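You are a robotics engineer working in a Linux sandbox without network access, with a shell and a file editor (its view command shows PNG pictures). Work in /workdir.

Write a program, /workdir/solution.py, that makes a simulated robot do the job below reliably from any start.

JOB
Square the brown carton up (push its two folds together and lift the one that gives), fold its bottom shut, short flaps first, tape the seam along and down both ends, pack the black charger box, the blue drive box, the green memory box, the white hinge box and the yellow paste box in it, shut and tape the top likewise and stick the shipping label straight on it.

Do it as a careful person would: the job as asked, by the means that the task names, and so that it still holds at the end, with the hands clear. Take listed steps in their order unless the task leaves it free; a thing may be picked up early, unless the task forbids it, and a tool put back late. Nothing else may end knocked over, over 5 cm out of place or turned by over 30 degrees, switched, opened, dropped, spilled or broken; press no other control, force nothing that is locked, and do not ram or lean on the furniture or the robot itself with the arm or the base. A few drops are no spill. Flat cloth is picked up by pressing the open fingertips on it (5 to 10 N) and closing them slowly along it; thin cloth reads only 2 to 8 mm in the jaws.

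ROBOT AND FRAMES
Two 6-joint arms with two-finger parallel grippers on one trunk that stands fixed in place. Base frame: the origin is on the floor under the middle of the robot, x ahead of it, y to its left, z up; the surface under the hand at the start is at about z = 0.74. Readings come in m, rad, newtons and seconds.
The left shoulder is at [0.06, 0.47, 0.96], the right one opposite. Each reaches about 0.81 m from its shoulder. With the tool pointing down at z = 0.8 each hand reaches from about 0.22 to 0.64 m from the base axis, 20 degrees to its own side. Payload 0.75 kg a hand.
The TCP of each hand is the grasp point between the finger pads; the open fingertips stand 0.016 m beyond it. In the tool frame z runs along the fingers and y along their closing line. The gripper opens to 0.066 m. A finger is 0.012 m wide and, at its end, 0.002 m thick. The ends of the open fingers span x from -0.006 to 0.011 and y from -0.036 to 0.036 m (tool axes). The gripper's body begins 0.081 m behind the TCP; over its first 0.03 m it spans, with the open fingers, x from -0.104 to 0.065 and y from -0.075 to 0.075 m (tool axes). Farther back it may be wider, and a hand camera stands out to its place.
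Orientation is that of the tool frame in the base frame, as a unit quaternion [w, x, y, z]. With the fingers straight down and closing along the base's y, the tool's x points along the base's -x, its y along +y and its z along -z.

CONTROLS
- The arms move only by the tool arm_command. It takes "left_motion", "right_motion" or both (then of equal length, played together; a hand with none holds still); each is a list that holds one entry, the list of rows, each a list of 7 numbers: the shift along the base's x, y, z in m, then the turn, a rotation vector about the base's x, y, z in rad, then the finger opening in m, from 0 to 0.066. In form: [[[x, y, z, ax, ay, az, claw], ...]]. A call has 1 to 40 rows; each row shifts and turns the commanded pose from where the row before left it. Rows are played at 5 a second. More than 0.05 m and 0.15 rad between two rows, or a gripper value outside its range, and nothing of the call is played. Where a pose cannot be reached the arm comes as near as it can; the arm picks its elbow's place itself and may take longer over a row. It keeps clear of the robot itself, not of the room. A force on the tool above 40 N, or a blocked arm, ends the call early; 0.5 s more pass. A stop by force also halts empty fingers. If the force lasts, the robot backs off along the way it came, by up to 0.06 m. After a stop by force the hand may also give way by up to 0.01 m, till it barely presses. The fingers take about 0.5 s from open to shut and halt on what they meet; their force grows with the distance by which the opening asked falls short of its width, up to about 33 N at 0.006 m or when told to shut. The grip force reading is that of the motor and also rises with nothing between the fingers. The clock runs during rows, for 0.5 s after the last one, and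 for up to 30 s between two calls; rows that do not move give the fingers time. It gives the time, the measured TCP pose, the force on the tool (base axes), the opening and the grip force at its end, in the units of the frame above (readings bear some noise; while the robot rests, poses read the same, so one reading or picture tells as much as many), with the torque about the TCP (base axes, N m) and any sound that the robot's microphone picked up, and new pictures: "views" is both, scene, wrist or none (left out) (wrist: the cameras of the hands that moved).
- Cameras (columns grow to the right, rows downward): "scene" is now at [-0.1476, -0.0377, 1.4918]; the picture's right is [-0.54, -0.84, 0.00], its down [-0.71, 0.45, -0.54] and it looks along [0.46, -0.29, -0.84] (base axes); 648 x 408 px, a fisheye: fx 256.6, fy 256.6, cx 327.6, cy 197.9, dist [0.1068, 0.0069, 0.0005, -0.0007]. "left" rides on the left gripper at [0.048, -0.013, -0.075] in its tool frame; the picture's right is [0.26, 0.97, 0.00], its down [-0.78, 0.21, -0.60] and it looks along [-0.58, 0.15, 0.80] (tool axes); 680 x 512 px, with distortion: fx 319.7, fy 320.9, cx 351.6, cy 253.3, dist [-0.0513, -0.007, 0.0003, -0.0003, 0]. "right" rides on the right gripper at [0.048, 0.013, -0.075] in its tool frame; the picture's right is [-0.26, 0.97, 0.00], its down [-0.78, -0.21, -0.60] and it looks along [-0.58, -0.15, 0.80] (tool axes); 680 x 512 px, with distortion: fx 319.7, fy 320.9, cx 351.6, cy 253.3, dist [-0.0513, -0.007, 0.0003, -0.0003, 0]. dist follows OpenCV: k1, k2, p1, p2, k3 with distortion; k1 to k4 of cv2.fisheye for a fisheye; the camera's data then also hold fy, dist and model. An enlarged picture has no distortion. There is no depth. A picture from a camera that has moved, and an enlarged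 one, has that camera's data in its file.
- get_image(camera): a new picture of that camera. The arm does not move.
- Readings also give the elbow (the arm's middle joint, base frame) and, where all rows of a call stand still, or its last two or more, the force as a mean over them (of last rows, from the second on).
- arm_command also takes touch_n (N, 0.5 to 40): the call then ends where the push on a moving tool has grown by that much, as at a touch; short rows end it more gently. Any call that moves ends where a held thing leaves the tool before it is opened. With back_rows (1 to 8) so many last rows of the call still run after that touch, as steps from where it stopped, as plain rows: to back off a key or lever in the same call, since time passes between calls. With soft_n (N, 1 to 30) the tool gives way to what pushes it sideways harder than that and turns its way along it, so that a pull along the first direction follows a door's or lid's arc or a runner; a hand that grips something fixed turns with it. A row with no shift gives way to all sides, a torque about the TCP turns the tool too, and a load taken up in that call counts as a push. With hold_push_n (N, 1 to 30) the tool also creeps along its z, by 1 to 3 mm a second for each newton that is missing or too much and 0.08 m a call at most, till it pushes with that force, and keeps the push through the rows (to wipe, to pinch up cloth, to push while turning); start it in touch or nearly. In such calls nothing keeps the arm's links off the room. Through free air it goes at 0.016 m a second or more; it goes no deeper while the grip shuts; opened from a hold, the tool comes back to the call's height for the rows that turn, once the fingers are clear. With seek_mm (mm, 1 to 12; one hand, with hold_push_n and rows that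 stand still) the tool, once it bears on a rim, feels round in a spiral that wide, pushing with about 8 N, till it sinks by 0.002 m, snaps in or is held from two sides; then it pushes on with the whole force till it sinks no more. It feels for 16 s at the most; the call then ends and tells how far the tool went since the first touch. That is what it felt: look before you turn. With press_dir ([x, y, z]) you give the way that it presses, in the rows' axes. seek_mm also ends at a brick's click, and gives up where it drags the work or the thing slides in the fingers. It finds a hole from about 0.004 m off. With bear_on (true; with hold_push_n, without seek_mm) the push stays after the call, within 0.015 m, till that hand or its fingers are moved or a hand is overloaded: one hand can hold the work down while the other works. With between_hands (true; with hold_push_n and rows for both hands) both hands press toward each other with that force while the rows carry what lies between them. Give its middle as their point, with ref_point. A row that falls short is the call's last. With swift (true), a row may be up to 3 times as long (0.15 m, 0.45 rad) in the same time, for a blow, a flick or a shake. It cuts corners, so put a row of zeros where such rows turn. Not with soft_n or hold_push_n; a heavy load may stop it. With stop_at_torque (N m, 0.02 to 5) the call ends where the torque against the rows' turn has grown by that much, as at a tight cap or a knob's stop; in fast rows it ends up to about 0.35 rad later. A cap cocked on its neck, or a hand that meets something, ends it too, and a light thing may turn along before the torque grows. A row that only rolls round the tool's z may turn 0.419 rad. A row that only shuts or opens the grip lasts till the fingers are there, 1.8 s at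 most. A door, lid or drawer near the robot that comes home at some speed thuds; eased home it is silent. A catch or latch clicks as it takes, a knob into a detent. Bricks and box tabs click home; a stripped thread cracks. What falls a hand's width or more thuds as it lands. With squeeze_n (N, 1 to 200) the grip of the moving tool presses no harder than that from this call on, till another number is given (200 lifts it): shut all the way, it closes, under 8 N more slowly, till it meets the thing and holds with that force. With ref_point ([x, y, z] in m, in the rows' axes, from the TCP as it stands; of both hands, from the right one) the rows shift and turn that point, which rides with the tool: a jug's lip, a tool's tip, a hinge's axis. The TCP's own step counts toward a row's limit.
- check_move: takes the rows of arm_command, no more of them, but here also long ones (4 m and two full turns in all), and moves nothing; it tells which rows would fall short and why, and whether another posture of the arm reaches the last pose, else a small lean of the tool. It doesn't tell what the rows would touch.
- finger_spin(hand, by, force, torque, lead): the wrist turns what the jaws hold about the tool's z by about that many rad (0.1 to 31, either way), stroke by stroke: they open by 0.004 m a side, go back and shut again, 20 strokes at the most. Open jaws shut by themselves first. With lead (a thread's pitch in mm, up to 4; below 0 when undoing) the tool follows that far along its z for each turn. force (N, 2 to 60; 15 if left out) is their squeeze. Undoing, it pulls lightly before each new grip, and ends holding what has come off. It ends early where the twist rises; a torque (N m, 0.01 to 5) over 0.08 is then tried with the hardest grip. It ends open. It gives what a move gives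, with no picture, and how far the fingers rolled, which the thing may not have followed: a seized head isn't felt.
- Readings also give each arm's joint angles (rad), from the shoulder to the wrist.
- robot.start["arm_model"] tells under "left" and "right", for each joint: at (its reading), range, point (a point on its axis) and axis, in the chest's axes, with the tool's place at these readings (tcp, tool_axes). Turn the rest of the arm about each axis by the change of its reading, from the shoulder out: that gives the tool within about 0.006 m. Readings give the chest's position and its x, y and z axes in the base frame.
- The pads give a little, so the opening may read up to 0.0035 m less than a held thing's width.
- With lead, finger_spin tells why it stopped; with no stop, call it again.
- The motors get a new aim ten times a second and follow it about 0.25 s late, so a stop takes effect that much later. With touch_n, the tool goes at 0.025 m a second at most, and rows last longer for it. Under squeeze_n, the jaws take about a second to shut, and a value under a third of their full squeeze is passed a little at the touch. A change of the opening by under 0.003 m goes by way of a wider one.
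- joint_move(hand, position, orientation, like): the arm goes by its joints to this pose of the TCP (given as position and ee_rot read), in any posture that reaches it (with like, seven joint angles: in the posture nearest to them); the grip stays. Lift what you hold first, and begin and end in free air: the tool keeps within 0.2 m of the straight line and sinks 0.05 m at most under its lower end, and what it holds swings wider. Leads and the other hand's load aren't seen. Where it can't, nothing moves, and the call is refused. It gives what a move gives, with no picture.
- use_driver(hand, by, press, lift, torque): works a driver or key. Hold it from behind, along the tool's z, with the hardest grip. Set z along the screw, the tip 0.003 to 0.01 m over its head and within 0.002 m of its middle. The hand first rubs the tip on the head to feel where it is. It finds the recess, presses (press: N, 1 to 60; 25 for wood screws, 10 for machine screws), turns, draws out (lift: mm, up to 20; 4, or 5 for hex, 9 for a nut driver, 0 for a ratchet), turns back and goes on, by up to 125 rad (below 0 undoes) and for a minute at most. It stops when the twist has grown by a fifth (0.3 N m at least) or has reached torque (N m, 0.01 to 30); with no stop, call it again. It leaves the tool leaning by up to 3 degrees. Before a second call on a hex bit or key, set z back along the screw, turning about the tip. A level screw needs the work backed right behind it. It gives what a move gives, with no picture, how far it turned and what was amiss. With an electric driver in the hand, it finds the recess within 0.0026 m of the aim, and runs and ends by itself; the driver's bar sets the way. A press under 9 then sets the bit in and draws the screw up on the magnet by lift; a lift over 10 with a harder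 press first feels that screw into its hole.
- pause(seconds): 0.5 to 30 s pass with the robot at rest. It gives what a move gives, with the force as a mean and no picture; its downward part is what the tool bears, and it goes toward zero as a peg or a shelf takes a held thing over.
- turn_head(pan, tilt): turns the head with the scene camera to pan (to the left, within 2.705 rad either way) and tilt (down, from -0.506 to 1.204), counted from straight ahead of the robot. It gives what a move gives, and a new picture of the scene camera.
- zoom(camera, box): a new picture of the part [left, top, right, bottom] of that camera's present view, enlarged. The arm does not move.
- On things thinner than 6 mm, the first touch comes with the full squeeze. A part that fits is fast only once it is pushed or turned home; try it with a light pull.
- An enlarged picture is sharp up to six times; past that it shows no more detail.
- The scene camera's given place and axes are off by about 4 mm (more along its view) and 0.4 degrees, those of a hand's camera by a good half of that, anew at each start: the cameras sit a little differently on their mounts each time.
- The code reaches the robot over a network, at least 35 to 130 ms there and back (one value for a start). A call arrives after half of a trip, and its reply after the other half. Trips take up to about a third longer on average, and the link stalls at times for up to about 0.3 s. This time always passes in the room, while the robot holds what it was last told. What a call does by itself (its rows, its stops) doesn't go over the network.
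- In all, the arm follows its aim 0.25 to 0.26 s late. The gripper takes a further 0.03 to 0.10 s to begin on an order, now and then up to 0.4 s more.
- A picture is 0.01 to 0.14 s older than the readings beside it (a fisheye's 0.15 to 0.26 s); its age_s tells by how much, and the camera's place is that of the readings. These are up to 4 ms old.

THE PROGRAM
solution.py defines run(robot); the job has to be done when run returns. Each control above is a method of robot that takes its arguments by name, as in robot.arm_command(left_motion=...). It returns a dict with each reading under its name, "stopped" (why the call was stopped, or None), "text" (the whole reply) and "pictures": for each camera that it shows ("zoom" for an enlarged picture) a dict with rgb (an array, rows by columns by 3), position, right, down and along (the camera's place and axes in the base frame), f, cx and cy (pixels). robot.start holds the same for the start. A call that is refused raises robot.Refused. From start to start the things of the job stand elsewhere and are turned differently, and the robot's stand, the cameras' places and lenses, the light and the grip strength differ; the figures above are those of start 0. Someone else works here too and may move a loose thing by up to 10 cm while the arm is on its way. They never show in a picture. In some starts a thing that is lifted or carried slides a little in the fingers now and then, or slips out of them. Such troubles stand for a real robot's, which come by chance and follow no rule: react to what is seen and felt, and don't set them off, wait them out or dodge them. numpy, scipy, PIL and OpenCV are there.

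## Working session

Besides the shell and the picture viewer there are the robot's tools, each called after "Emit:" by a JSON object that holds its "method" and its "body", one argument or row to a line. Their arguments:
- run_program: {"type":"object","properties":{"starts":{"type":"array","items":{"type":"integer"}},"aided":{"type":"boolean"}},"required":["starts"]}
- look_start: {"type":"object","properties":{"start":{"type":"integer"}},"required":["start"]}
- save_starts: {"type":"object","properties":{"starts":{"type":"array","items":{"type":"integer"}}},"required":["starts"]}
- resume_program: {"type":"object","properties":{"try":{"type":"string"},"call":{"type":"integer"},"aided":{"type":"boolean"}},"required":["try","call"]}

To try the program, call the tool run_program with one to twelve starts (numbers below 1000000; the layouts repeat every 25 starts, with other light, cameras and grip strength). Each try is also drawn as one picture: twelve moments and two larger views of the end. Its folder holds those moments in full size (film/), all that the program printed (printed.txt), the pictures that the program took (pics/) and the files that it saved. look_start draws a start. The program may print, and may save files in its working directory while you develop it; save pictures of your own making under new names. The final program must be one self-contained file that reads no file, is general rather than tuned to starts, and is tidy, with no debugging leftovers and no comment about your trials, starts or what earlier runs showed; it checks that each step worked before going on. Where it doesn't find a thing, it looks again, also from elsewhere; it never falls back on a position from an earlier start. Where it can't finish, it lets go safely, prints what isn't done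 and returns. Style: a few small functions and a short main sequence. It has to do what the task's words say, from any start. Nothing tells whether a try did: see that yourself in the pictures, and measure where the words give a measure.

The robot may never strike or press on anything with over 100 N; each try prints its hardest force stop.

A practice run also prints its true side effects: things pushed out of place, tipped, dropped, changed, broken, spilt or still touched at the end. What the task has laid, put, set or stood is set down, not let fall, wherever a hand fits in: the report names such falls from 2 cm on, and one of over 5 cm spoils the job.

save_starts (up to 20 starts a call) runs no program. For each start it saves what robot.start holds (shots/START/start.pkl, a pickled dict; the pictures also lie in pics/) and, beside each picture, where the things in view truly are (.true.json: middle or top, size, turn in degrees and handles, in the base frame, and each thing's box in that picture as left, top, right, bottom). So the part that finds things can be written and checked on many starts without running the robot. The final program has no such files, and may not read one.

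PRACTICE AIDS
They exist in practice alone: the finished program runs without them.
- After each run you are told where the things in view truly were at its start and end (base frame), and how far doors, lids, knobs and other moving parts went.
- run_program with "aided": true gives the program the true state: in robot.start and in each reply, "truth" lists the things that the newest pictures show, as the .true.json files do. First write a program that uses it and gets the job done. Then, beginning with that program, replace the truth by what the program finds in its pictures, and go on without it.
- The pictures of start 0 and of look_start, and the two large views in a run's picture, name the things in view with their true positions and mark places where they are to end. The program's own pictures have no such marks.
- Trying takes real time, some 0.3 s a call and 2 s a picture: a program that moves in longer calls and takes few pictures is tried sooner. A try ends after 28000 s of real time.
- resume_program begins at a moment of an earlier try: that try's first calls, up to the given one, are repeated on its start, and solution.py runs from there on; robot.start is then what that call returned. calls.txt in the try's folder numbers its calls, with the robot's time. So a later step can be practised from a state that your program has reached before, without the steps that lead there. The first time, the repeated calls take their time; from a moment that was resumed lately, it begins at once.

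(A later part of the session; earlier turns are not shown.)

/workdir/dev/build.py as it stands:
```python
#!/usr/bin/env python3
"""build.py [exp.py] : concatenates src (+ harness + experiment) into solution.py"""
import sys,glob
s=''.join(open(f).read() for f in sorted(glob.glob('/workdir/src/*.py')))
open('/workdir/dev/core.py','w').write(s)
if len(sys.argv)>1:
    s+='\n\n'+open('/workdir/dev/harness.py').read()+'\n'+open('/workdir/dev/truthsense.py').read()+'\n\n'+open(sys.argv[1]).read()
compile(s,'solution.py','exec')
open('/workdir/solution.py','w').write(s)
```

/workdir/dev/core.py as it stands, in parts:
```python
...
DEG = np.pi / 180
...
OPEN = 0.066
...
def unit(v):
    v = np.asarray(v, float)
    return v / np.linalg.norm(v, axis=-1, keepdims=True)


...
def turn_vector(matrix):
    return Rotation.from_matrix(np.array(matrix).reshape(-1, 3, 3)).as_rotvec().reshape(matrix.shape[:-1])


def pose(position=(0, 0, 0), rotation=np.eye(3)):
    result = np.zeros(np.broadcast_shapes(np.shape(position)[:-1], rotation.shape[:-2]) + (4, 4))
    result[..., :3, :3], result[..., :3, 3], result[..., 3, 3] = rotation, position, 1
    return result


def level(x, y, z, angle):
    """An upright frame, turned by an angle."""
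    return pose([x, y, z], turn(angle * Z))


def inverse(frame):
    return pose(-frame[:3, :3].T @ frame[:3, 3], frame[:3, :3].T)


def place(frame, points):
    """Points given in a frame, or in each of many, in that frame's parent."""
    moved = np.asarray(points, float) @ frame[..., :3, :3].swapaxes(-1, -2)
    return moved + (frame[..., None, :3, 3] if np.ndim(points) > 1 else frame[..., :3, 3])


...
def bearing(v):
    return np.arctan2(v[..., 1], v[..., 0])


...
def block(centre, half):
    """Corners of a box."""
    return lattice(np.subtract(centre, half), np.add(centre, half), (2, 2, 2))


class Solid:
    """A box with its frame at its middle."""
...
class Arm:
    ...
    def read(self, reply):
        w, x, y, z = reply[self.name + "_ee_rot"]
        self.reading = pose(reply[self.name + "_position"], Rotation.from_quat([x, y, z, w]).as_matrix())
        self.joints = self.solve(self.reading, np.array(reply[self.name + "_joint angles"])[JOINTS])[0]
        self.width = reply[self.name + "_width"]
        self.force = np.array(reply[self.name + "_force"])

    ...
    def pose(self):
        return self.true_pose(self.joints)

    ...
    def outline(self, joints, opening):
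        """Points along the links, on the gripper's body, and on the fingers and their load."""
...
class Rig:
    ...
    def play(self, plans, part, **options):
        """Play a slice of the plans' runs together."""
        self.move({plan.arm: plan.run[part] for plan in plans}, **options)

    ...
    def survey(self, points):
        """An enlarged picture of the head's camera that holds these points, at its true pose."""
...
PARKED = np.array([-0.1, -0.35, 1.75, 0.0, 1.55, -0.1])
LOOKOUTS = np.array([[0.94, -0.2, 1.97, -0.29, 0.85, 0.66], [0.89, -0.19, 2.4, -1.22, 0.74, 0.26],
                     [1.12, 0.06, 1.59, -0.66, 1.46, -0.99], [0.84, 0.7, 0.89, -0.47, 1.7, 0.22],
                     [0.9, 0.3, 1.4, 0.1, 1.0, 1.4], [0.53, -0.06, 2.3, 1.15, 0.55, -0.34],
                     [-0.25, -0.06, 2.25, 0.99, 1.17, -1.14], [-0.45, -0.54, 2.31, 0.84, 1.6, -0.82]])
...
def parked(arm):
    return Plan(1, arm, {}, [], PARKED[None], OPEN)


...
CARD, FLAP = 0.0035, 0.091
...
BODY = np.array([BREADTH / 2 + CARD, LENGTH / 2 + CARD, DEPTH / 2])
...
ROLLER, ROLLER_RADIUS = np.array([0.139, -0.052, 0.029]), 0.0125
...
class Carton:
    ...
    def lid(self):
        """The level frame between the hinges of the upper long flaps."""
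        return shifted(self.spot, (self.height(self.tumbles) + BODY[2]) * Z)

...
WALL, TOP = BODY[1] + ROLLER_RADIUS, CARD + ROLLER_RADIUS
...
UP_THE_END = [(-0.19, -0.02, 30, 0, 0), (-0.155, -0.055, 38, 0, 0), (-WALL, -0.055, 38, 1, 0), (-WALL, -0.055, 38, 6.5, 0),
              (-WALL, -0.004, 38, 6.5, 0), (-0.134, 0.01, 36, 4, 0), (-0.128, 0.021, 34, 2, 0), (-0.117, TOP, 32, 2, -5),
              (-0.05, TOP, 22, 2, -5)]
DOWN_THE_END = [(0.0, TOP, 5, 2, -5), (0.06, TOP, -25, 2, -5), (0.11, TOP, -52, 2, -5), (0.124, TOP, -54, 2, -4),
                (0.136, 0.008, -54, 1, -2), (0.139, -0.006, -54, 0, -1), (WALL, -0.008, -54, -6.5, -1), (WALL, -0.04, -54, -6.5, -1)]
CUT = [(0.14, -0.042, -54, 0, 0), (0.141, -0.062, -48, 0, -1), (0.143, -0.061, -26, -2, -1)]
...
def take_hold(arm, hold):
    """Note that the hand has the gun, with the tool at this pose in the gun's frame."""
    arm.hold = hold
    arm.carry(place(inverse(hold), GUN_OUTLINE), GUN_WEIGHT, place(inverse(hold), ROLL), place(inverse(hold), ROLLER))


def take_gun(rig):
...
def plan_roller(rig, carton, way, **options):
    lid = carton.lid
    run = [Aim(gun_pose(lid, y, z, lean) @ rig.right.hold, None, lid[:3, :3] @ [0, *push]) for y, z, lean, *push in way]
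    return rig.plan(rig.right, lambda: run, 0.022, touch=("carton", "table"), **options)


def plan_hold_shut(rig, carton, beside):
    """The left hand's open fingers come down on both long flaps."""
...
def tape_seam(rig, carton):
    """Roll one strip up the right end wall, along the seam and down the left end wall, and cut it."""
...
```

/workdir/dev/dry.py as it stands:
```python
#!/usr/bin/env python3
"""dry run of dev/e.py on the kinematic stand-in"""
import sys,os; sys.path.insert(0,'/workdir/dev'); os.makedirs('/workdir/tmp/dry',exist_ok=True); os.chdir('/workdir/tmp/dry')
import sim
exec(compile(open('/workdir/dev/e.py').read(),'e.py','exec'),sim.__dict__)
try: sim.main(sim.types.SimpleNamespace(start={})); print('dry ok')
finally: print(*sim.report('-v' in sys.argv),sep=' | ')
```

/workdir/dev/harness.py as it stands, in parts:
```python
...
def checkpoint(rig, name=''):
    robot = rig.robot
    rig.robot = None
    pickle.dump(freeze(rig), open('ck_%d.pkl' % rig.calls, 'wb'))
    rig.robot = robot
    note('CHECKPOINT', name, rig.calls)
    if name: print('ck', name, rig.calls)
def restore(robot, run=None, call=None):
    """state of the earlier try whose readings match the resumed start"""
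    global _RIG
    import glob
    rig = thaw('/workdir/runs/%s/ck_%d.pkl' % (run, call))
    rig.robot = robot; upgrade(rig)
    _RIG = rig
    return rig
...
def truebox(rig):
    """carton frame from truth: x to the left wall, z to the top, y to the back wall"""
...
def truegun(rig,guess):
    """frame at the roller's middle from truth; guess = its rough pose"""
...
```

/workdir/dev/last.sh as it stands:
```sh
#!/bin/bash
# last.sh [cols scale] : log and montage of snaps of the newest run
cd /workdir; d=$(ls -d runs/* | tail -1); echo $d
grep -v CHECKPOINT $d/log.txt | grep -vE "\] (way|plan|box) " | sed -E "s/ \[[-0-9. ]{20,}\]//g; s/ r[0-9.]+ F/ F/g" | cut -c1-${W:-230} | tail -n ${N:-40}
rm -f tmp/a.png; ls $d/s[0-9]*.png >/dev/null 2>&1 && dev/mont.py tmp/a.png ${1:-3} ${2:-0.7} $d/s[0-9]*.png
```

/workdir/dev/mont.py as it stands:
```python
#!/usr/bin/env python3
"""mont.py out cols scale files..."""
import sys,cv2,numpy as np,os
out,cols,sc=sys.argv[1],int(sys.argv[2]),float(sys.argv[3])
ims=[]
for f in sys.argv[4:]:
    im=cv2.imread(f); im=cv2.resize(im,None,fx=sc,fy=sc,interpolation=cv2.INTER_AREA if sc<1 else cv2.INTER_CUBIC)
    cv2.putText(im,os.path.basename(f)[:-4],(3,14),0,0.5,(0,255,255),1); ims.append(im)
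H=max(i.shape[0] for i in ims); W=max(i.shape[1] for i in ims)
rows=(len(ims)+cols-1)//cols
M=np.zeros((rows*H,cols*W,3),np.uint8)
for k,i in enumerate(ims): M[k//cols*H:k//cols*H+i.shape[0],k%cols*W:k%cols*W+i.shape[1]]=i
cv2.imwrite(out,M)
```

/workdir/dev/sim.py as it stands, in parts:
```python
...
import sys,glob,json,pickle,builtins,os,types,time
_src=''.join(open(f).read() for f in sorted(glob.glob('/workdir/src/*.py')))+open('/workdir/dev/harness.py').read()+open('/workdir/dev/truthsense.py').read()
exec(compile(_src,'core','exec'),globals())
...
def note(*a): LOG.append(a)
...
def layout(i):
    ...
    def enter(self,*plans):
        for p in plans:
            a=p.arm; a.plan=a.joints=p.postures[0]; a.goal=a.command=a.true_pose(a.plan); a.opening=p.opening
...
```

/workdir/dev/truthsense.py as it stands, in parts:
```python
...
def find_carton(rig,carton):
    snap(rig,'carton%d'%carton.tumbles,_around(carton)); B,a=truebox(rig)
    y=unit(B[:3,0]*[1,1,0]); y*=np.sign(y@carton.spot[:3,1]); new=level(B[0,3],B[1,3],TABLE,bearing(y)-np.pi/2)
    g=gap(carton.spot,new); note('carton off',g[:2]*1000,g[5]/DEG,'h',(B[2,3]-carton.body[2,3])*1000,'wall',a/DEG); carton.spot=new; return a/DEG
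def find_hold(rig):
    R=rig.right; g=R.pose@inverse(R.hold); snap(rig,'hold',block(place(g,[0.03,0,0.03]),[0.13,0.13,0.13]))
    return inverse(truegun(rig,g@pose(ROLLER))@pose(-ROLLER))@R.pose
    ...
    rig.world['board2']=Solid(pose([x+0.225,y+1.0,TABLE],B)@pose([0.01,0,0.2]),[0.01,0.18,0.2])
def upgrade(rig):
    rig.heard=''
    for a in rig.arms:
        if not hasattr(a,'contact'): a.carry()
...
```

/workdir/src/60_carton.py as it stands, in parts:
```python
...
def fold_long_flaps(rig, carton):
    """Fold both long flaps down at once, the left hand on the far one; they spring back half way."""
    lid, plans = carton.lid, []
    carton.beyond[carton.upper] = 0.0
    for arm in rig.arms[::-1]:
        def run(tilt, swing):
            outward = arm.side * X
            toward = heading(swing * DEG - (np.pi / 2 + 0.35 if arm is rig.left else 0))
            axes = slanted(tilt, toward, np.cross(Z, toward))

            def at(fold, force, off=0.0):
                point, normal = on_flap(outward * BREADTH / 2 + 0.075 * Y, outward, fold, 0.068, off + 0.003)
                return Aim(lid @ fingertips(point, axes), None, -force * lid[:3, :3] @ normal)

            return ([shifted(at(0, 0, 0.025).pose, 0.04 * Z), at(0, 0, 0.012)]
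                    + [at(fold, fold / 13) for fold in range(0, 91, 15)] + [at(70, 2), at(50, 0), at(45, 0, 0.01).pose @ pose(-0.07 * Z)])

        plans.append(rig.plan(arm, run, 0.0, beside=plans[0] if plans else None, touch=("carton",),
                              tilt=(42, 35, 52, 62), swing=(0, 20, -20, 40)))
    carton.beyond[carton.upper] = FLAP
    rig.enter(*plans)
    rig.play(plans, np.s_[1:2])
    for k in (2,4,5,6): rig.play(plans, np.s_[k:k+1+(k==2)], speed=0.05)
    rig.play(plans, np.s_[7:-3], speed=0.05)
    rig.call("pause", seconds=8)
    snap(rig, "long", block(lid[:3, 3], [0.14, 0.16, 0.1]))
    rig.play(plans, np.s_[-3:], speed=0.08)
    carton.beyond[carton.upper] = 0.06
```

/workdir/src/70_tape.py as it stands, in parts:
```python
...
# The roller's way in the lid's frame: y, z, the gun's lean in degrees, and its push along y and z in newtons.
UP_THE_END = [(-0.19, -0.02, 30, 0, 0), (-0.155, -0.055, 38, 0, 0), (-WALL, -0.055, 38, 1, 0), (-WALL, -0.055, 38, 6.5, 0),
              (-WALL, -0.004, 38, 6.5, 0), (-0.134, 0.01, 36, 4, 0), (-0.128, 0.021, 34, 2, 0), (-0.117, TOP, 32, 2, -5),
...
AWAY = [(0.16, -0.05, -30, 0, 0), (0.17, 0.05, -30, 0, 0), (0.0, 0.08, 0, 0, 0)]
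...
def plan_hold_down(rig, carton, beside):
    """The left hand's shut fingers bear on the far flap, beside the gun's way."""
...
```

View /workdir/tmp/a.png

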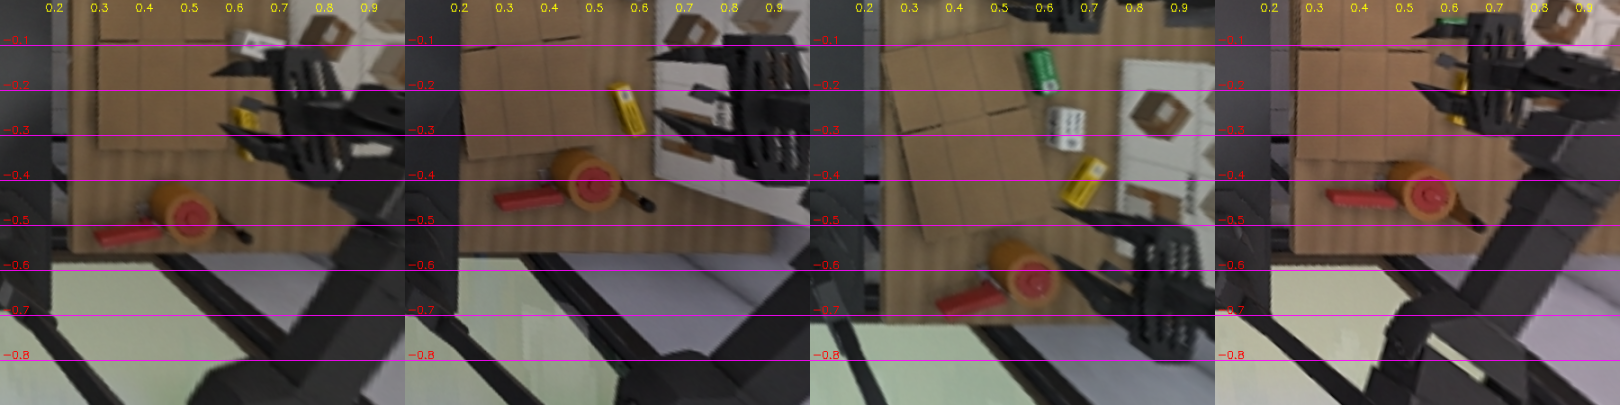

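```bash
cd /workdir
python3 - <<'E'
import re
p='/workdir/dev/truthsense.py'; s=open(p).read()
s=s.replace("""def upgrade(rig):
    rig.heard=''""","""    add_wall(rig)
def add_wall(rig):
    g=rig.world.get('gun') or rig.gun_home
    rig.world['wall']=Solid(pose([0.5,min(-0.665,g.frame[1,3]-0.18)-0.5,1]),[1,0.5,1])
def upgrade(rig):
    rig.heard=''
    if 'gun' in rig.world or hasattr(rig,'gun_home'): add_wall(rig)""")
open(p,'w').write(s)
p='/workdir/src/60_carton.py'; s=open(p).read()
s=s.replace("""    for k in (2,4,5,6): rig.play(plans, np.s_[k:k+1+(k==2)], speed=0.05)
    rig.play(plans, np.s_[7:-3], speed=0.05)""","""    rig.play(plans, np.s_[2:-3], speed=0.05)""")
open(p,'w').write(s)
E
cat > dev/e.py <<'E'
def main(robot):
    rig=restore(robot,'046_start19',74); L,R=rig.arms; c=rig.world['carton']
    tape_seam(rig,c); find_carton(rig,c); checkpoint(rig,'taped')
E
python3 dev/build.py dev/e.py && python3 dev/dry.py -v
cat > tmp/w2.py <<'E'
import sys,os; sys.path.insert(0,'/workdir/dev')
from sim import *
rig=layout(19); R=rig.right
for q in LOOKOUTS: 
    l,b,e=R.outline(q,OPEN); print(round(min(l[:,1].min()-.04,b[:,1].min(),e[:,1].min()),3),end=' ')
l,b,e=R.outline(PARKED,OPEN); print('parked',round(min(l[:,1].min()-.04,b[:,1].min(),e[:,1].min()),3))
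E
python3 tmp/w2.py
```

```text
dry ok
take_gun r 0.62 [-4]  | plan_roller r 0.88 []  | plan_hold_shut l 0.89 [45, 0.08]  | plan_roller r 1.00 []  | plan_roller r 1.00 []  | plan_hold_down l 0.69 [55, -45, 0.075, 0.1, 0]  | put_gun_back r 0.64 [8] 
-0.511 -0.51 -0.482 -0.439 -0.465 -0.502 -0.581 -0.593 parked -0.572
```

Emit:
{"method": "resume_program", "body": {
  "try": "046_start19",
  "call": 74,
  "aided": true
}}

```text
start 19: the program ran to its end; ended at 299 s after 27 calls; force stops 0; side effects: none; picture: runs/047_start19/film.png
truly, at the start (base frame, m): brown carton middle [0.46, -0.025, 0.742], turned -90.0 degrees; black charger box middle [0.313, 0.214, 0.758], turned -87.0 degrees; brown carton inside top [0.415, -0.025, 0.833], turned -90.0 degrees; blue drive box middle [0.425, 0.274, 0.751], turned 50.0 degrees; green memory box middle [0.642, 0.118, 0.749], turned -72.0 degrees; white hinge box middle [0.668, -0.095, 0.754], turned 164.0 degrees; yellow paste box middle [0.648, -0.287, 0.751], turned -82.0 degrees; shipping label middle [0.558, 0.25, 0.815], turned -90.0 degrees; brown carton back bottom flap middle [0.364, -0.205, 0.752], turned to 0.0 degrees (shut 90.0, open 0.0); label feeder middle [0.581, 0.25, 0.777], turned -90.0 degrees; brown carton back wall middle [0.46, -0.205, 0.752], turned to 178.0 degrees (shut 90.0, open 0.0); brown carton front bottom flap middle [0.364, -0.025, 0.742], turned to 0.0 degrees (shut 90.0, open 0.0); brown carton left bottom flap middle [0.368, 0.005, 0.749], turned to 0.0 degrees (shut 90.0, open 0.0); lithium cell middle [0.396, 0.393, 0.755], turned 90.0 degrees; lithium cell middle [0.434, 0.393, 0.755], turned -90.0 degrees; brown carton left wall middle [0.46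, 0.005, 0.749], turned to 2.0 degrees (shut 90.0, open 0.0)
truly, at the end (base frame, m): brown carton middle [0.319, -0.177, 0.881], turned -57.0 degrees; black charger box middle [0.313, 0.214, 0.758], turned -87.0 degrees; brown carton inside top [0.396, -0.127, 0.926], turned -57.0 degrees; blue drive box middle [0.425, 0.274, 0.751], turned 50.0 degrees; green memory box middle [0.642, 0.118, 0.749], turned -72.0 degrees; white hinge box middle [0.668, -0.095, 0.754], turned 164.0 degrees; yellow paste box middle [0.648, -0.287, 0.751], turned -82.0 degrees; shipping label middle [0.558, 0.25, 0.815], turned -90.0 degrees; brown carton back bottom flap middle [0.437, -0.105, 0.932], turned to 90.2 degrees (shut 90.0, open 0.0); brown carton back wall middle [0.475, -0.08, 0.881], turned to 91.4 degrees (shut 90.0, open 0.0); brown carton left bottom flap middle [0.354, -0.066, 0.928], turned to 90.0 degrees (shut 90.0, open 0.0); red tape gun middle [0.461, -0.458, 0.769], turned 18.0 degrees; brown carton front bottom flap middle [0.357, -0.152, 0.932], turned to 90.3 degrees (shut 90.0, open 0.0); brown carton right bottom flap middle [0.44, -0.192, 0.928], turned to 90.1 degrees (shut 90.0, open 0.0); brown carton left wall middle [0.33, -0.027, 0.881], turned to 88.6 degrees (shut 90.0, open 0.0); brown carton right wall middle [0.464, -0.231, 0.881], turned to 88.6 degrees (shut 90.0, open 0.0)
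truly, parts that move: brown carton back bottom flap turns from 90 (shut) to 0 (open) degrees: 0 at the start, 0 to 90.3 on the way, 90.2 at the end; brown carton back wall turns from 90 (shut) to 0 (open) degrees: 178 at the start, 89.3 to 178 on the way, 91.4 at the end; brown carton front bottom flap turns from 90 (shut) to 0 (open) degrees: 0 at the start, 0 to 90.3 on the way, 90.3 at the end; brown carton left bottom flap turns from 90 (shut) to 0 (open) degrees: 0 at the start, 0 to 143.2 on the way, 90 at the end; brown carton left wall turns from 90 (shut) to 0 (open) degrees: 2 at the start, 2 to 90.7 on the way, 88.6 at the end; brown carton right bottom flap turns from 90 (shut) to 0 (open) degrees: 0 at the start, 0 to 145.4 on the way, 90.1 at the end; brown carton right wall turns from 90 (shut) to 0 (open) degrees: 90.7 at the start, 88.4 to 90.7 on the way, 88.6 at the end; brown carton right top flap turns from 90 (shut) to 0 (open) degrees: 0 at the start, 0 to 0 on the way, 0 at the end
ck wall1 85
ck wall2 90
ck taped 101
```

```bash
cd /workdir && W=200 N=60 dev/last.sh 3 0.7
```

```text
runs/047_start19
[75] t211  R p[ 0.395 -0.496  0.858] e[-1  0  0] F[1 1 2] w44.9 
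[76] t213  R p[ 0.397 -0.496  0.759] e[0 0 1] F[0 0 2] w44.9  
[77] t215  R p[ 0.397 -0.496  0.759] e[0 0 1] F[1 0 6] w22.4  
[78] t218  R p[ 0.395 -0.497  0.976] e[-1 -1 -2] F[ 1  0 -7] w21.8  
[79] t227  R p[ 0.621 -0.457  1.068] e[-1 -1 -2] F[ 1 -1 -2] w21.8 
[80] t230  L p[ 0.386 -0.122  1.028] e[2 1 0] F[-4  7 -2] w65.8  
[81] t233  L p[ 0.386 -0.12   0.945] e[ 1  2 -3] F[-1  0 15] w65.5  
[82] snap carton1 ([0.36, -0.247, 0.881], -56.0, 90, [0.24, 0.101, 0.004]) {'lbf': 90.0, 'lw': 88.4, 'bbf': 90.3, 'fbf': 90.0, 'bw': 91.6, 'ltf': -0.0, 'rbf': 90.0, 'btf': 0.1}
[82] carton off [ 2.323 -0.514] -0.477 h -0.5 wall 88.4
[83] snap hold ([0.36, -0.247, 0.881], -56.0, 90, [0.24, 0.101, 0.004]) {'lbf': 90.0, 'lw': 88.4, 'bbf': 90.3, 'fbf': 90.0, 'bw': 91.6, 'ltf': -0.0, 'rbf': 90.0, 'btf': 0.1}
[83] truegun [5.67  8.05  6.648]
[84] t235  R p[ 0.613 -0.454  1.004] e[ 0 -2 -2] F[ 0 -1 -2] w21.8  
[85] t243  R p[ 0.544 -0.371  1.128] e[ 12 -41  13] F[ 11 -12   8] w23.2  heard: rip, rip, rip
[86] t246  L p[ 0.386 -0.122  1.003] e[1 1 0] F[ 1 -1 -2] w65.9  
[87] t252  L p[ 0.449 -0.061  0.994] e[2 0 2] F[-4  3  1] w0.0  
[88] t255  L p[ 0.449 -0.061  0.945] e[ 1  0 -1] F[-1  0 14] w0.0  
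[89] t262  R p[ 0.383 -0.11   1.143] e[-5  3  0] F[-2 -5 -2] w21.5  heard: rip, rip
[90] t270  R p[0.315 0.016 1.058] e[ 22 -15  18] F[0 2 9] w23.4  heard: rip, rip, rip, rip
[91] snap wall2 ([0.319, -0.178, 0.881], -57.0, 90, [0.24, 0.101, 0.004]) {'bbf': 90.3, 'bw': 91.4, 'lbf': 90.0, 'rbf': 90.0, 'fbf': 90.3, 'lw': 88.6, 'btf': 0.4}
[92] t274  R p[ 0.342 -0.042  1.108] e[ 7 -7 42] F[-1  4 20] w28.2  heard: rip
[93] snap cut ([0.319, -0.177, 0.881], -57.0, 90, [0.24, 0.101, 0.004]) {'bbf': 90.2, 'bw': 91.4, 'lbf': 90.0, 'rbf': 90.0, 'fbf': 90.3, 'lw': 88.6, 'btf': 0.6, 'rw': 88.6}
[94] t277  R p[ 0.312 -0.002  1.171] e[-2 -1 -1] F[-2 -9 -8] w21.7   heard: snap
[95] t280  L p[ 0.45  -0.06   0.992] e[2 1 0] F[ 0 -1 -3] w0.0  
[96] t285  R p[ 0.348 -0.298  1.328] e[ 0 -2 -1] F[2 4 2] w21.7 
[97] t290  R p[ 0.483 -0.472  0.965] e[ 1 -4 -2] F[ 1  0 -3] w21.7 
[98] t296  R p[ 0.404 -0.495  0.766] e[1 0 2] F[1 0 2] w21.8 
[99] t297  R p[ 0.402 -0.495  0.764] e[-1 -1  0] F[ 1 -1  1] w44.5  
[100] t299  R p[ 0.399 -0.497  0.884] e[-4 -2  0] F[ 0  0 -2] w44.5  
[101] snap carton1 ([0.319, -0.177, 0.881], -57.0, 90, [0.24, 0.101, 0.004]) {'bbf': 90.2, 'bw': 91.4, 'lbf': 90.0, 'fbf': 90.3, 'rbf': 90.1, 'lw': 88.6, 'rw': 88.6}
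[101] carton off [-40.899  69.838] -0.3152 h -0.5 wall 88.6
```

View /workdir/tmp/a.png

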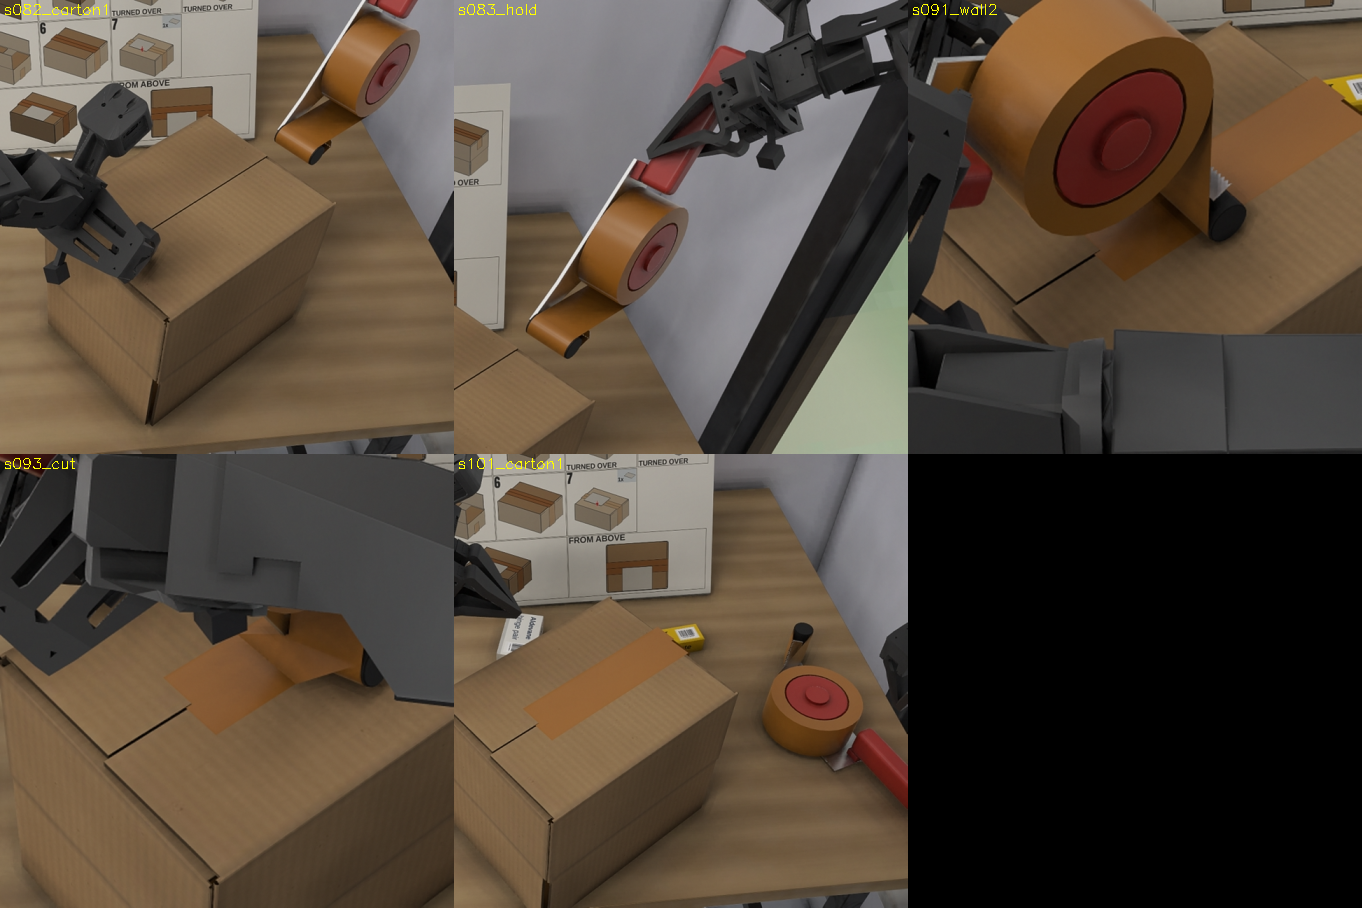

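```bash
cd /workdir && cat >> dev/truthsense.py <<'E'
def probe(rig,c,tag='',pic=False):
    R=rig.right; g=R.pose@inverse(R.hold); pts=np.vstack([block(place(g,[0.08,-0.02,0.03]),[0.09,0.09,0.09]),block(c.lid[:3,3],[0.1,0.1,0.02])])
    v=rig.survey(pts)
    if pic: cv2.imwrite('s%03d_%s.png' % (rig.calls, tag), v.rgb[:, :, ::-1])
    global note; n=note; note=lambda *a:0
    try:
        G=truegun(rig,g@pose(ROLLER)); B,_=truebox(rig)
    finally: note=n
    y=unit(B[:3,0]*[1,1,0]); y*=np.sign(y@c.spot[:3,1]); lid=level(B[0,3],B[1,3],B[2,3]+BODY[2],bearing(y)-np.pi/2)
    want=inverse(c.lid)@R.goal@inverse(R.hold)@pose(ROLLER); rel=inverse(lid)@G; M=rel[:3,:3]@np.c_[-Z,-Y,-X].T
    note('PROBE',tag,'want',np.round(want[1:3,3]*1000),'true',np.round(rel[:3,3]*1000),'rot',np.round(turn_vector(M)/DEG),'slip',np.round((inverse(c.lid)@lid)[:3,3]*1000),'F',np.round(-c.lid[:3,:3].T@R.force),'w%.1f'%(R.width*1000),rig.heard[-30:]); rig.heard=''
E
echo "probe=keep" >> dev/sim.py
cat > dev/e.py <<'E'
def main(robot):
    rig=restore(robot,'046_start19',74); L,R=rig.arms; carton=c=rig.world['carton']
    take_gun(rig)
    carton.beyond[carton.upper] = CARD
    first = plan_roller(rig, carton, UP_THE_END + DOWN_THE_END + CUT, beside=parked(rig.left))
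    shut = plan_hold_shut(rig, carton, first._replace(postures=first.postures[:15]))
    carton.beyond[carton.upper] = 0.06
    rig.enter(first, shut)
    rig.play([shut], np.s_[1:4], speed=0.05, rest=2)
    carton.beyond[carton.upper] = CARD
    find_carton(rig, carton)
    take_hold(rig.right, find_hold(rig)); rig.shut=shut; checkpoint(rig,'ready')
    way=UP_THE_END[:4]+[(-WALL,-0.03,38,6.5,0)]+UP_THE_END[4:-1]+[(-0.1,TOP,30,2,-5),(-0.08,TOP,27,2,-5),(-0.05,TOP,22,2,-5)]
    first = plan_roller(rig, carton, way, onward=True)
    rig.play([first], np.s_[:2], speed=0.08)
    for k in range(2,len(way)):
        rig.play([first], np.s_[k:k+1], speed=0.035,rest=2); probe(rig,c,str(k),k in (3,5,7,8,10,11))
E
python3 dev/build.py dev/e.py && python3 dev/dry.py
```

```text
dry ok
```

Emit:
{"method": "resume_program", "body": {
  "try": "046_start19",
  "call": 74,
  "aided": true
}}

```text
start 19: the program ran to its end; ended at 255 s after 30 calls; force stops 0; side effects: sp carton back bottom is still touched; sp carton front bottom is still touched; sp gun is still touched; picture: runs/048_start19/film.png
truly, at the start (base frame, m): brown carton middle [0.46, -0.025, 0.742], turned -90.0 degrees; black charger box middle [0.313, 0.214, 0.758], turned -87.0 degrees; brown carton inside top [0.415, -0.025, 0.833], turned -90.0 degrees; blue drive box middle [0.425, 0.274, 0.751], turned 50.0 degrees; green memory box middle [0.642, 0.118, 0.749], turned -72.0 degrees; white hinge box middle [0.668, -0.095, 0.754], turned 164.0 degrees; yellow paste box middle [0.648, -0.287, 0.751], turned -82.0 degrees; shipping label middle [0.558, 0.25, 0.815], turned -90.0 degrees; brown carton back bottom flap middle [0.364, -0.205, 0.752], turned to 0.0 degrees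 (shut 90.0, open 0.0); label feeder middle [0.581, 0.25, 0.777], turned -90.0 degrees; brown carton back wall middle [0.46, -0.205, 0.752], turned to 178.0 degrees (shut 90.0, open 0.0); brown carton front bottom flap middle [0.364, -0.025, 0.742], turned to 0.0 degrees (shut 90.0, open 0.0); brown carton left bottom flap middle [0.368, 0.005, 0.749], turned to 0.0 degrees (shut 90.0, open 0.0); lithium cell middle [0.396, 0.393, 0.755], turned 90.0 degrees; lithium cell middle [0.434, 0.393, 0.755], turned -90.0 degrees; brown carton left wall middle [0.46, 0.005, 0.749], turned to 2.0 degrees (shut 90.0, open 0.0)
truly, at the end (base frame, m): brown carton middle [0.36, -0.247, 0.881], turned -56.0 degrees; black charger box middle [0.313, 0.214, 0.758], turned -87.0 degrees; brown carton inside top [0.436, -0.196, 0.926], turned -56.0 degrees; blue drive box middle [0.425, 0.274, 0.751], turned 50.0 degrees; green memory box middle [0.642, 0.118, 0.749], turned -72.0 degrees; white hinge box middle [0.668, -0.095, 0.754], turned 164.0 degrees; yellow paste box middle [0.648, -0.287, 0.751], turned -82.0 degrees; shipping label middle [0.558, 0.25, 0.815], turned -90.0 degrees; brown carton left bottom flap middle [0.394, -0.136, 0.928], turned to 90.0 degrees (shut 90.0, open 0.0); brown carton left wall middle [0.37, -0.097, 0.881], turned to 88.4 degrees (shut 90.0, open 0.0); red tape gun middle [0.517, -0.319, 1.056], turned 127.0 degrees; brown carton back bottom flap middle [0.477, -0.175, 0.932], turned to 90.3 degrees (shut 90.0, open 0.0); brown carton front bottom flap middle [0.398, -0.222, 0.932], turned to 90.3 degrees (shut 90.0, open 0.0); brown carton back wall middle [0.515, -0.15, 0.881], turned to 91.6 degrees (shut 90.0, open 0.0); brown carton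 left top flap middle [0.37, -0.097, 0.789], turned to -0.0 degrees (shut 90.0, open 0.0); brown carton right bottom flap middle [0.481, -0.261, 0.928], turned to 90.0 degrees (shut 90.0, open 0.0)
truly, parts that move: brown carton back bottom flap turns from 90 (shut) to 0 (open) degrees: 0 at the start, 0 to 90.3 on the way, 90.3 at the end; brown carton back wall turns from 90 (shut) to 0 (open) degrees: 178 at the start, 91.6 to 178 on the way, 91.6 at the end; brown carton front bottom flap turns from 90 (shut) to 0 (open) degrees: 0 at the start, 0 to 90.3 on the way, 90.3 at the end; brown carton left bottom flap turns from 90 (shut) to 0 (open) degrees: 0 at the start, 0 to 90.1 on the way, 90 at the end; brown carton left wall turns from 90 (shut) to 0 (open) degrees: 2 at the start, 2 to 88.4 on the way, 88.4 at the end; brown carton right bottom flap turns from 90 (shut) to 0 (open) degrees: 88.8 at the start, 88.8 to 90 on the way, 90 at the end; brown carton left top flap turns from 90 (shut) to 0 (open) degrees: -0 at the start, -0 to -0 on the way, -0 at the end; brown carton front top flap turns from 90 (shut) to 0 (open) degrees: 1.9 at the start, 1.9 to 1.9 on the way, 1.9 at the end
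ck ready 83
```

```bash
cd /workdir && dev/last.sh 4 0.6 >/dev/null; grep PROBE $(ls -d runs/* | tail -1)/log.txt
```

```text
[86] PROBE 2 want [-136.  -55.] true [  -1. -136.  -59.] rot [37.  0.  1.] slip [ 0.  0. -0.] F [-5.  7.  4.] w21.8 
[88] PROBE 3 want [-136.  -55.] true [  -1. -137.  -64.] rot [35.  0.  1.] slip [ 0.  0. -0.] F [-4. 10.  4.] w21.7 
[90] PROBE 4 want [-136.  -30.] true [  -3. -135.  -41.] rot [35.  1.  2.] slip [ 0.  0. -0.] F [-1.  5.  7.] w22.1 heard: rip
[92] PROBE 5 want [-136.   -4.] true [  -3. -136.  -15.] rot [35.  1.  2.] slip [ 0.  0. -0.] F [-0.  6.  7.] w22.1 heard: rip
[94] PROBE 6 want [-134.   10.] true [  -3. -136.    1.] rot [33.  1.  2.] slip [ 0.  0. -0.] F [-1.  3.  7.] w22.1 heard: rip
[96] PROBE 7 want [-128.   21.] true [  -3. -123.   17.] rot [33. -0.  3.] slip [ 0.  0. -0.] F [-5.  7.  2.] w21.8 heard: rip
[98] PROBE 8 want [-117.   16.] true [  -4. -110.   16.] rot [32.  1.  2.] slip [ 0.  0. -0.] F [-5.  5. -2.] w21.7 
[100] PROBE 9 want [-100.   16.] true [ -5. -93.  17.] rot [31.  1.  2.] slip [ 0.  0. -0.] F [-4.  5. -2.] w21.7 heard: rip
[102] PROBE 10 want [-80.  16.] true [ -6. -72.  17.] rot [28.  1.  2.] slip [ 0.  0. -0.] F [-4.  5. -2.] w21.7 heard: rip
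[104] PROBE 11 want [-50.  16.] true [ -7. -42.  17.] rot [23.  1.  3.] slip [ 0.  0. -0.] F [-5.  4. -2.] w21.7 heard: rip
```

View /workdir/tmp/a.png

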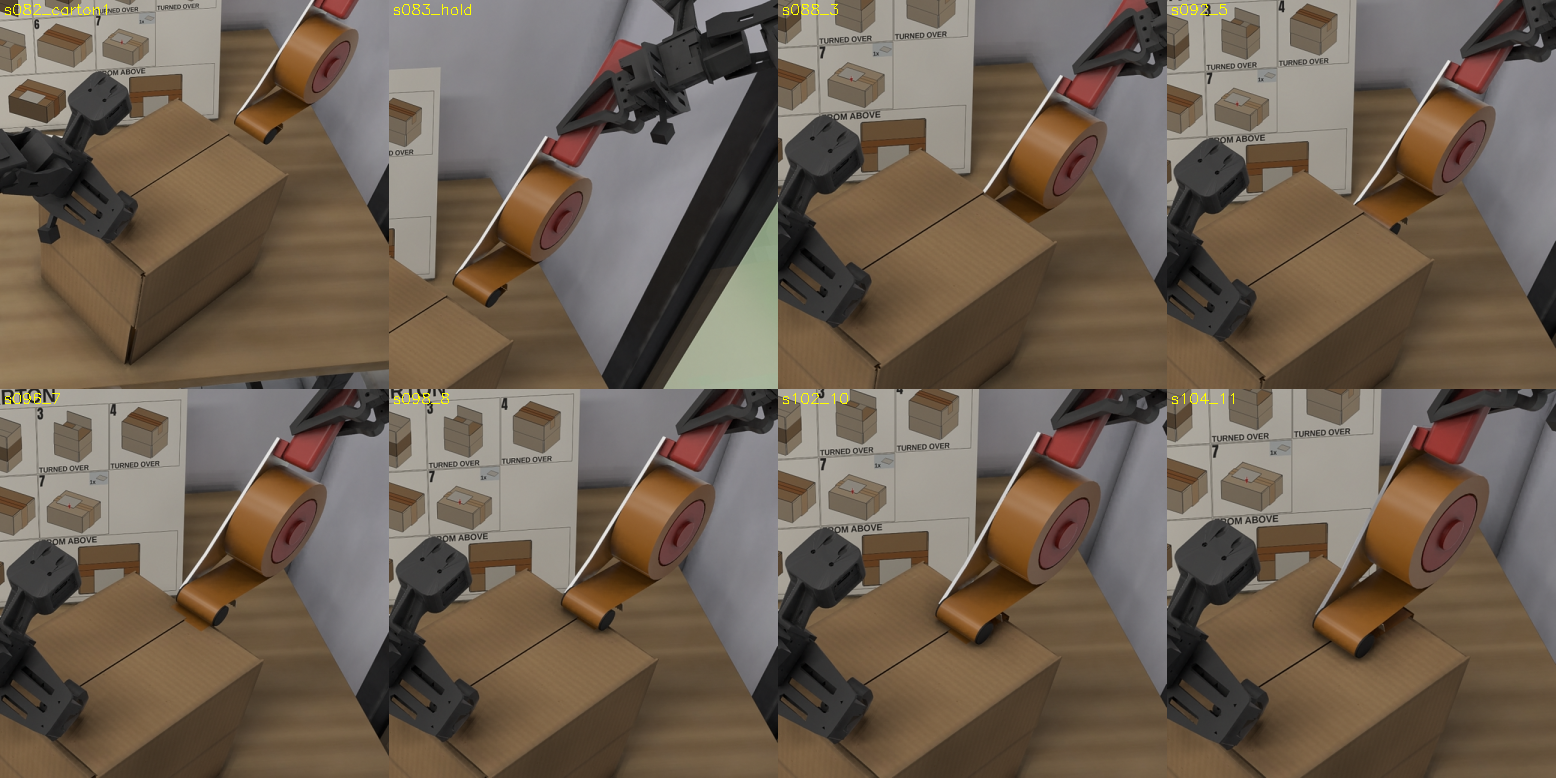

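```bash
cd /workdir && python3 - <<'E'
p='/workdir/src/70_tape.py'; s=open(p).read()
a=s.index('UP_THE_END ='); b=s.index('CUT =')
s=s[:a]+'''UP_THE_END = [(-0.19, -0.02, 30, 0, 0), (-0.155, -0.052, 38, 0, 0), (-WALL, -0.052, 38, 1, 1), (-WALL, -0.052, 38, 6.5, 2),
              (-WALL, 0.002, 38, 6.5, 3), (-WALL, 0.018, 36, 3, 3), (-0.133, 0.028, 34, 2, 2), (-0.124, 0.028, 33, 1, 1),
              (-0.122, TOP, 32, 0, -5), (-0.055, TOP, 22, 0, -5)]
DOWN_THE_END = [(0.0, TOP, 5, 1, -5), (0.06, TOP, -25, 2, -5), (0.11, TOP, -52, 3, -5), (0.124, TOP, -54, 3, -4),
                (0.136, 0.008, -54, 2, -2), (0.139, -0.006, -54, 0, -1), (WALL, -0.008, -54, -6.5, -1), (WALL, -0.04, -54, -6.5, -1)]
'''+s[b:]
open(p,'w').write(s)
E
cat > dev/e.py <<'E'
def main(robot):
    rig=restore(robot,'048_start19',83); L,R=rig.arms; carton=c=rig.world['carton']; shut=rig.shut
    first = plan_roller(rig, carton, UP_THE_END, onward=True)
    rig.play([first], np.s_[:2], speed=0.08)
    rig.play([first], np.s_[2:], speed=0.035); probe(rig,c,'up')
    rig.play([shut], np.s_[4:], speed=0.1)
    second = plan_roller(rig, carton, DOWN_THE_END + CUT + AWAY[:2], onward=True, beside=parked(rig.left))
    down = plan_hold_down(rig, carton, second)
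    rig.enter(down)
    rig.play([down], np.s_[1:3], speed=0.05); rig.down=down; checkpoint(rig,'down')
    for k in range(len(second.run)):
        rig.play([second], np.s_[k:k+1], speed=0.035,spin=0.3,rest=2); probe(rig,c,str(k),k in (2,5,7,9,10,12))
E
python3 dev/build.py dev/e.py && python3 dev/dry.py
```

```text
dry ok
```

Emit:
{"method": "resume_program", "body": {
  "try": "048_start19",
  "call": 83,
  "aided": true
}}

```text
start 19: the program ran to its end; ended at 295 s after 32 calls; force stops 0; side effects: sp carton back bottom is still touched; sp gun is still touched; picture: runs/049_start19/film.png
truly, at the start (base frame, m): brown carton middle [0.46, -0.025, 0.742], turned -90.0 degrees; black charger box middle [0.313, 0.214, 0.758], turned -87.0 degrees; brown carton inside top [0.415, -0.025, 0.833], turned -90.0 degrees; blue drive box middle [0.425, 0.274, 0.751], turned 50.0 degrees; green memory box middle [0.642, 0.118, 0.749], turned -72.0 degrees; white hinge box middle [0.668, -0.095, 0.754], turned 164.0 degrees; yellow paste box middle [0.648, -0.287, 0.751], turned -82.0 degrees; shipping label middle [0.558, 0.25, 0.815], turned -90.0 degrees; brown carton back bottom flap middle [0.364, -0.205, 0.752], turned to 0.0 degrees (shut 90.0, open 0.0); label feeder middle [0.581, 0.25, 0.777], turned -90.0 degrees; brown carton back wall middle [0.46, -0.205, 0.752], turned to 178.0 degrees (shut 90.0, open 0.0); brown carton front bottom flap middle [0.364, -0.025, 0.742], turned to 0.0 degrees (shut 90.0, open 0.0); brown carton left bottom flap middle [0.368, 0.005, 0.749], turned to 0.0 degrees (shut 90.0, open 0.0); lithium cell middle [0.396, 0.393, 0.755], turned 90.0 degrees; lithium cell middle [0.434, 0.393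, 0.755], turned -90.0 degrees; brown carton left wall middle [0.46, 0.005, 0.749], turned to 2.0 degrees (shut 90.0, open 0.0)
truly, at the end (base frame, m): brown carton middle [0.36, -0.247, 0.882], turned -56.0 degrees; black charger box middle [0.313, 0.214, 0.758], turned -87.0 degrees; blue drive box middle [0.425, 0.274, 0.751], turned 50.0 degrees; green memory box middle [0.642, 0.118, 0.749], turned -72.0 degrees; white hinge box middle [0.668, -0.095, 0.754], turned 164.0 degrees; yellow paste box middle [0.648, -0.287, 0.751], turned -82.0 degrees; shipping label middle [0.558, 0.25, 0.815], turned -90.0 degrees; red tape gun middle [0.328, -0.038, 1.12], turned -57.0 degrees; brown carton left bottom flap middle [0.395, -0.136, 0.928], turned to 89.9 degrees (shut 90.0, open 0.0); brown carton left wall middle [0.37, -0.097, 0.881], turned to 88.4 degrees (shut 90.0, open 0.0); brown carton back bottom flap middle [0.478, -0.175, 0.932], turned to 90.2 degrees (shut 90.0, open 0.0); brown carton back wall middle [0.516, -0.15, 0.881], turned to 91.6 degrees (shut 90.0, open 0.0); brown carton front bottom flap middle [0.398, -0.222, 0.932], turned to 90.1 degrees (shut 90.0, open 0.0); brown carton left top flap middle [0.37, -0.097, 0.789], turned to -0.0 degrees (shut 90.0, open 0.0); brown carton back top flap middle [0.516, -0.15, 0.785], turned to 0.0 degrees (shut 90.0, open 0.0); brown carton front top flap middle [0.361, -0.247, 0.785], turned to 1.2 degrees (shut 90.0, open 0.0)
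truly, parts that move: brown carton back bottom flap turns from 90 (shut) to 0 (open) degrees: 0 at the start, 0 to 90.3 on the way, 90.2 at the end; brown carton back wall turns from 90 (shut) to 0 (open) degrees: 178 at the start, 91.6 to 178 on the way, 91.6 at the end; brown carton front bottom flap turns from 90 (shut) to 0 (open) degrees: 0 at the start, 0 to 90.3 on the way, 90.1 at the end; brown carton left bottom flap turns from 90 (shut) to 0 (open) degrees: 0 at the start, 0 to 90.1 on the way, 89.9 at the end; brown carton left wall turns from 90 (shut) to 0 (open) degrees: 2 at the start, 2 to 88.4 on the way, 88.4 at the end; brown carton right bottom flap turns from 90 (shut) to 0 (open) degrees: 88.8 at the start, 88.8 to 90 on the way, 89.9 at the end; brown carton left top flap turns from 90 (shut) to 0 (open) degrees: -0 at the start, -0 to -0 on the way, -0 at the end; brown carton front top flap turns from 90 (shut) to 0 (open) degrees: 1.9 at the start, 1.2 to 1.9 on the way, 1.2 at the end
ck down 89
```

```bash
cd /workdir && dev/last.sh 3 0.65 >/dev/null; grep PROBE $(ls -d runs/* | tail -1)/log.txt
```

```text
[86] PROBE up want [-55.  16.] true [ -7. -55.  16.] rot [22.  1.  2.] slip [ 0.  0. -0.] F [-3.  4. -3.] w21.7 heard: rip, rip, rip, rip
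[91] PROBE 0 want [ 0. 16.] true [-7.  4. 17.] rot [6. 1. 1.] slip [ 0.  0. -0.] F [-0.  2. -1.] w21.7 heard: rip, rip, rip
[93] PROBE 1 want [60. 16.] true [-6. 66. 15.] rot [-24.   1.   1.] slip [ 0.  0. -0.] F [4. 4. 3.] w21.7 heard: rip, rip, rip
[95] PROBE 2 want [110.  16.] true [-10. 120.  15.] rot [-52.   1.   1.] slip [ 0.  0. -0.] F [4. 5. 3.] w21.7 heard: rip, rip
[97] PROBE 3 want [124.  16.] true [-12. 136.   7.] rot [-53.   1.   2.] slip [0. 0. 1.] F [5. 6. 6.] w21.7 
[99] PROBE 4 want [136.   8.] true [-11. 145.   2.] rot [-53.   1.   2.] slip [0. 0. 1.] F [6. 6. 7.] w21.7 
[101] PROBE 5 want [139.  -6.] true [-12. 140.  -8.] rot [-54.   2.   1.] slip [0. 0. 1.] F [0. 0. 3.] w21.7 
[103] PROBE 6 want [136.  -8.] true [ -8. 140. -22.] rot [-48.   2.  -2.] slip [ 0.  0. -0.] F [ -7. -12.   3.] w22.8 heard: rip
[105] PROBE 7 want [136. -40.] true [ -8. 139. -51.] rot [-48.   2.  -2.] slip [ 0.  0. -0.] F [ 0. -5.  2.] w22.9 heard: rip
[107] PROBE 8 want [140. -42.] true [-11. 153. -56.] rot [-48.   2.  -1.] slip [0. 0. 1.] F [5. 7. 6.] w23.0 
[109] PROBE 9 want [141. -62.] true [-11. 154. -76.] rot [-43.   2.  -2.] slip [0. 0. 1.] F [-6. -7.  3.] w23.0 
[111] PROBE 10 want [143. -61.] true [ -9. 168. -63.] rot [-20.   1.  -0.] slip [ 0.  0. -0.] F [-5. -9. -1.] w23.0 
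[113] PROBE 11 want [160. -50.] true [ -6. 174. -60.] rot [-25.   1.   1.] slip [0. 0. 1.] F [5. 5. 6.] w22.6 
[115] PROBE 12 want [170.  50.] true [ -5. 182.  39.] rot [-25.   1.   1.] slip [0. 0. 1.] F [6. 5. 9.] w22.6 heard: snap
```

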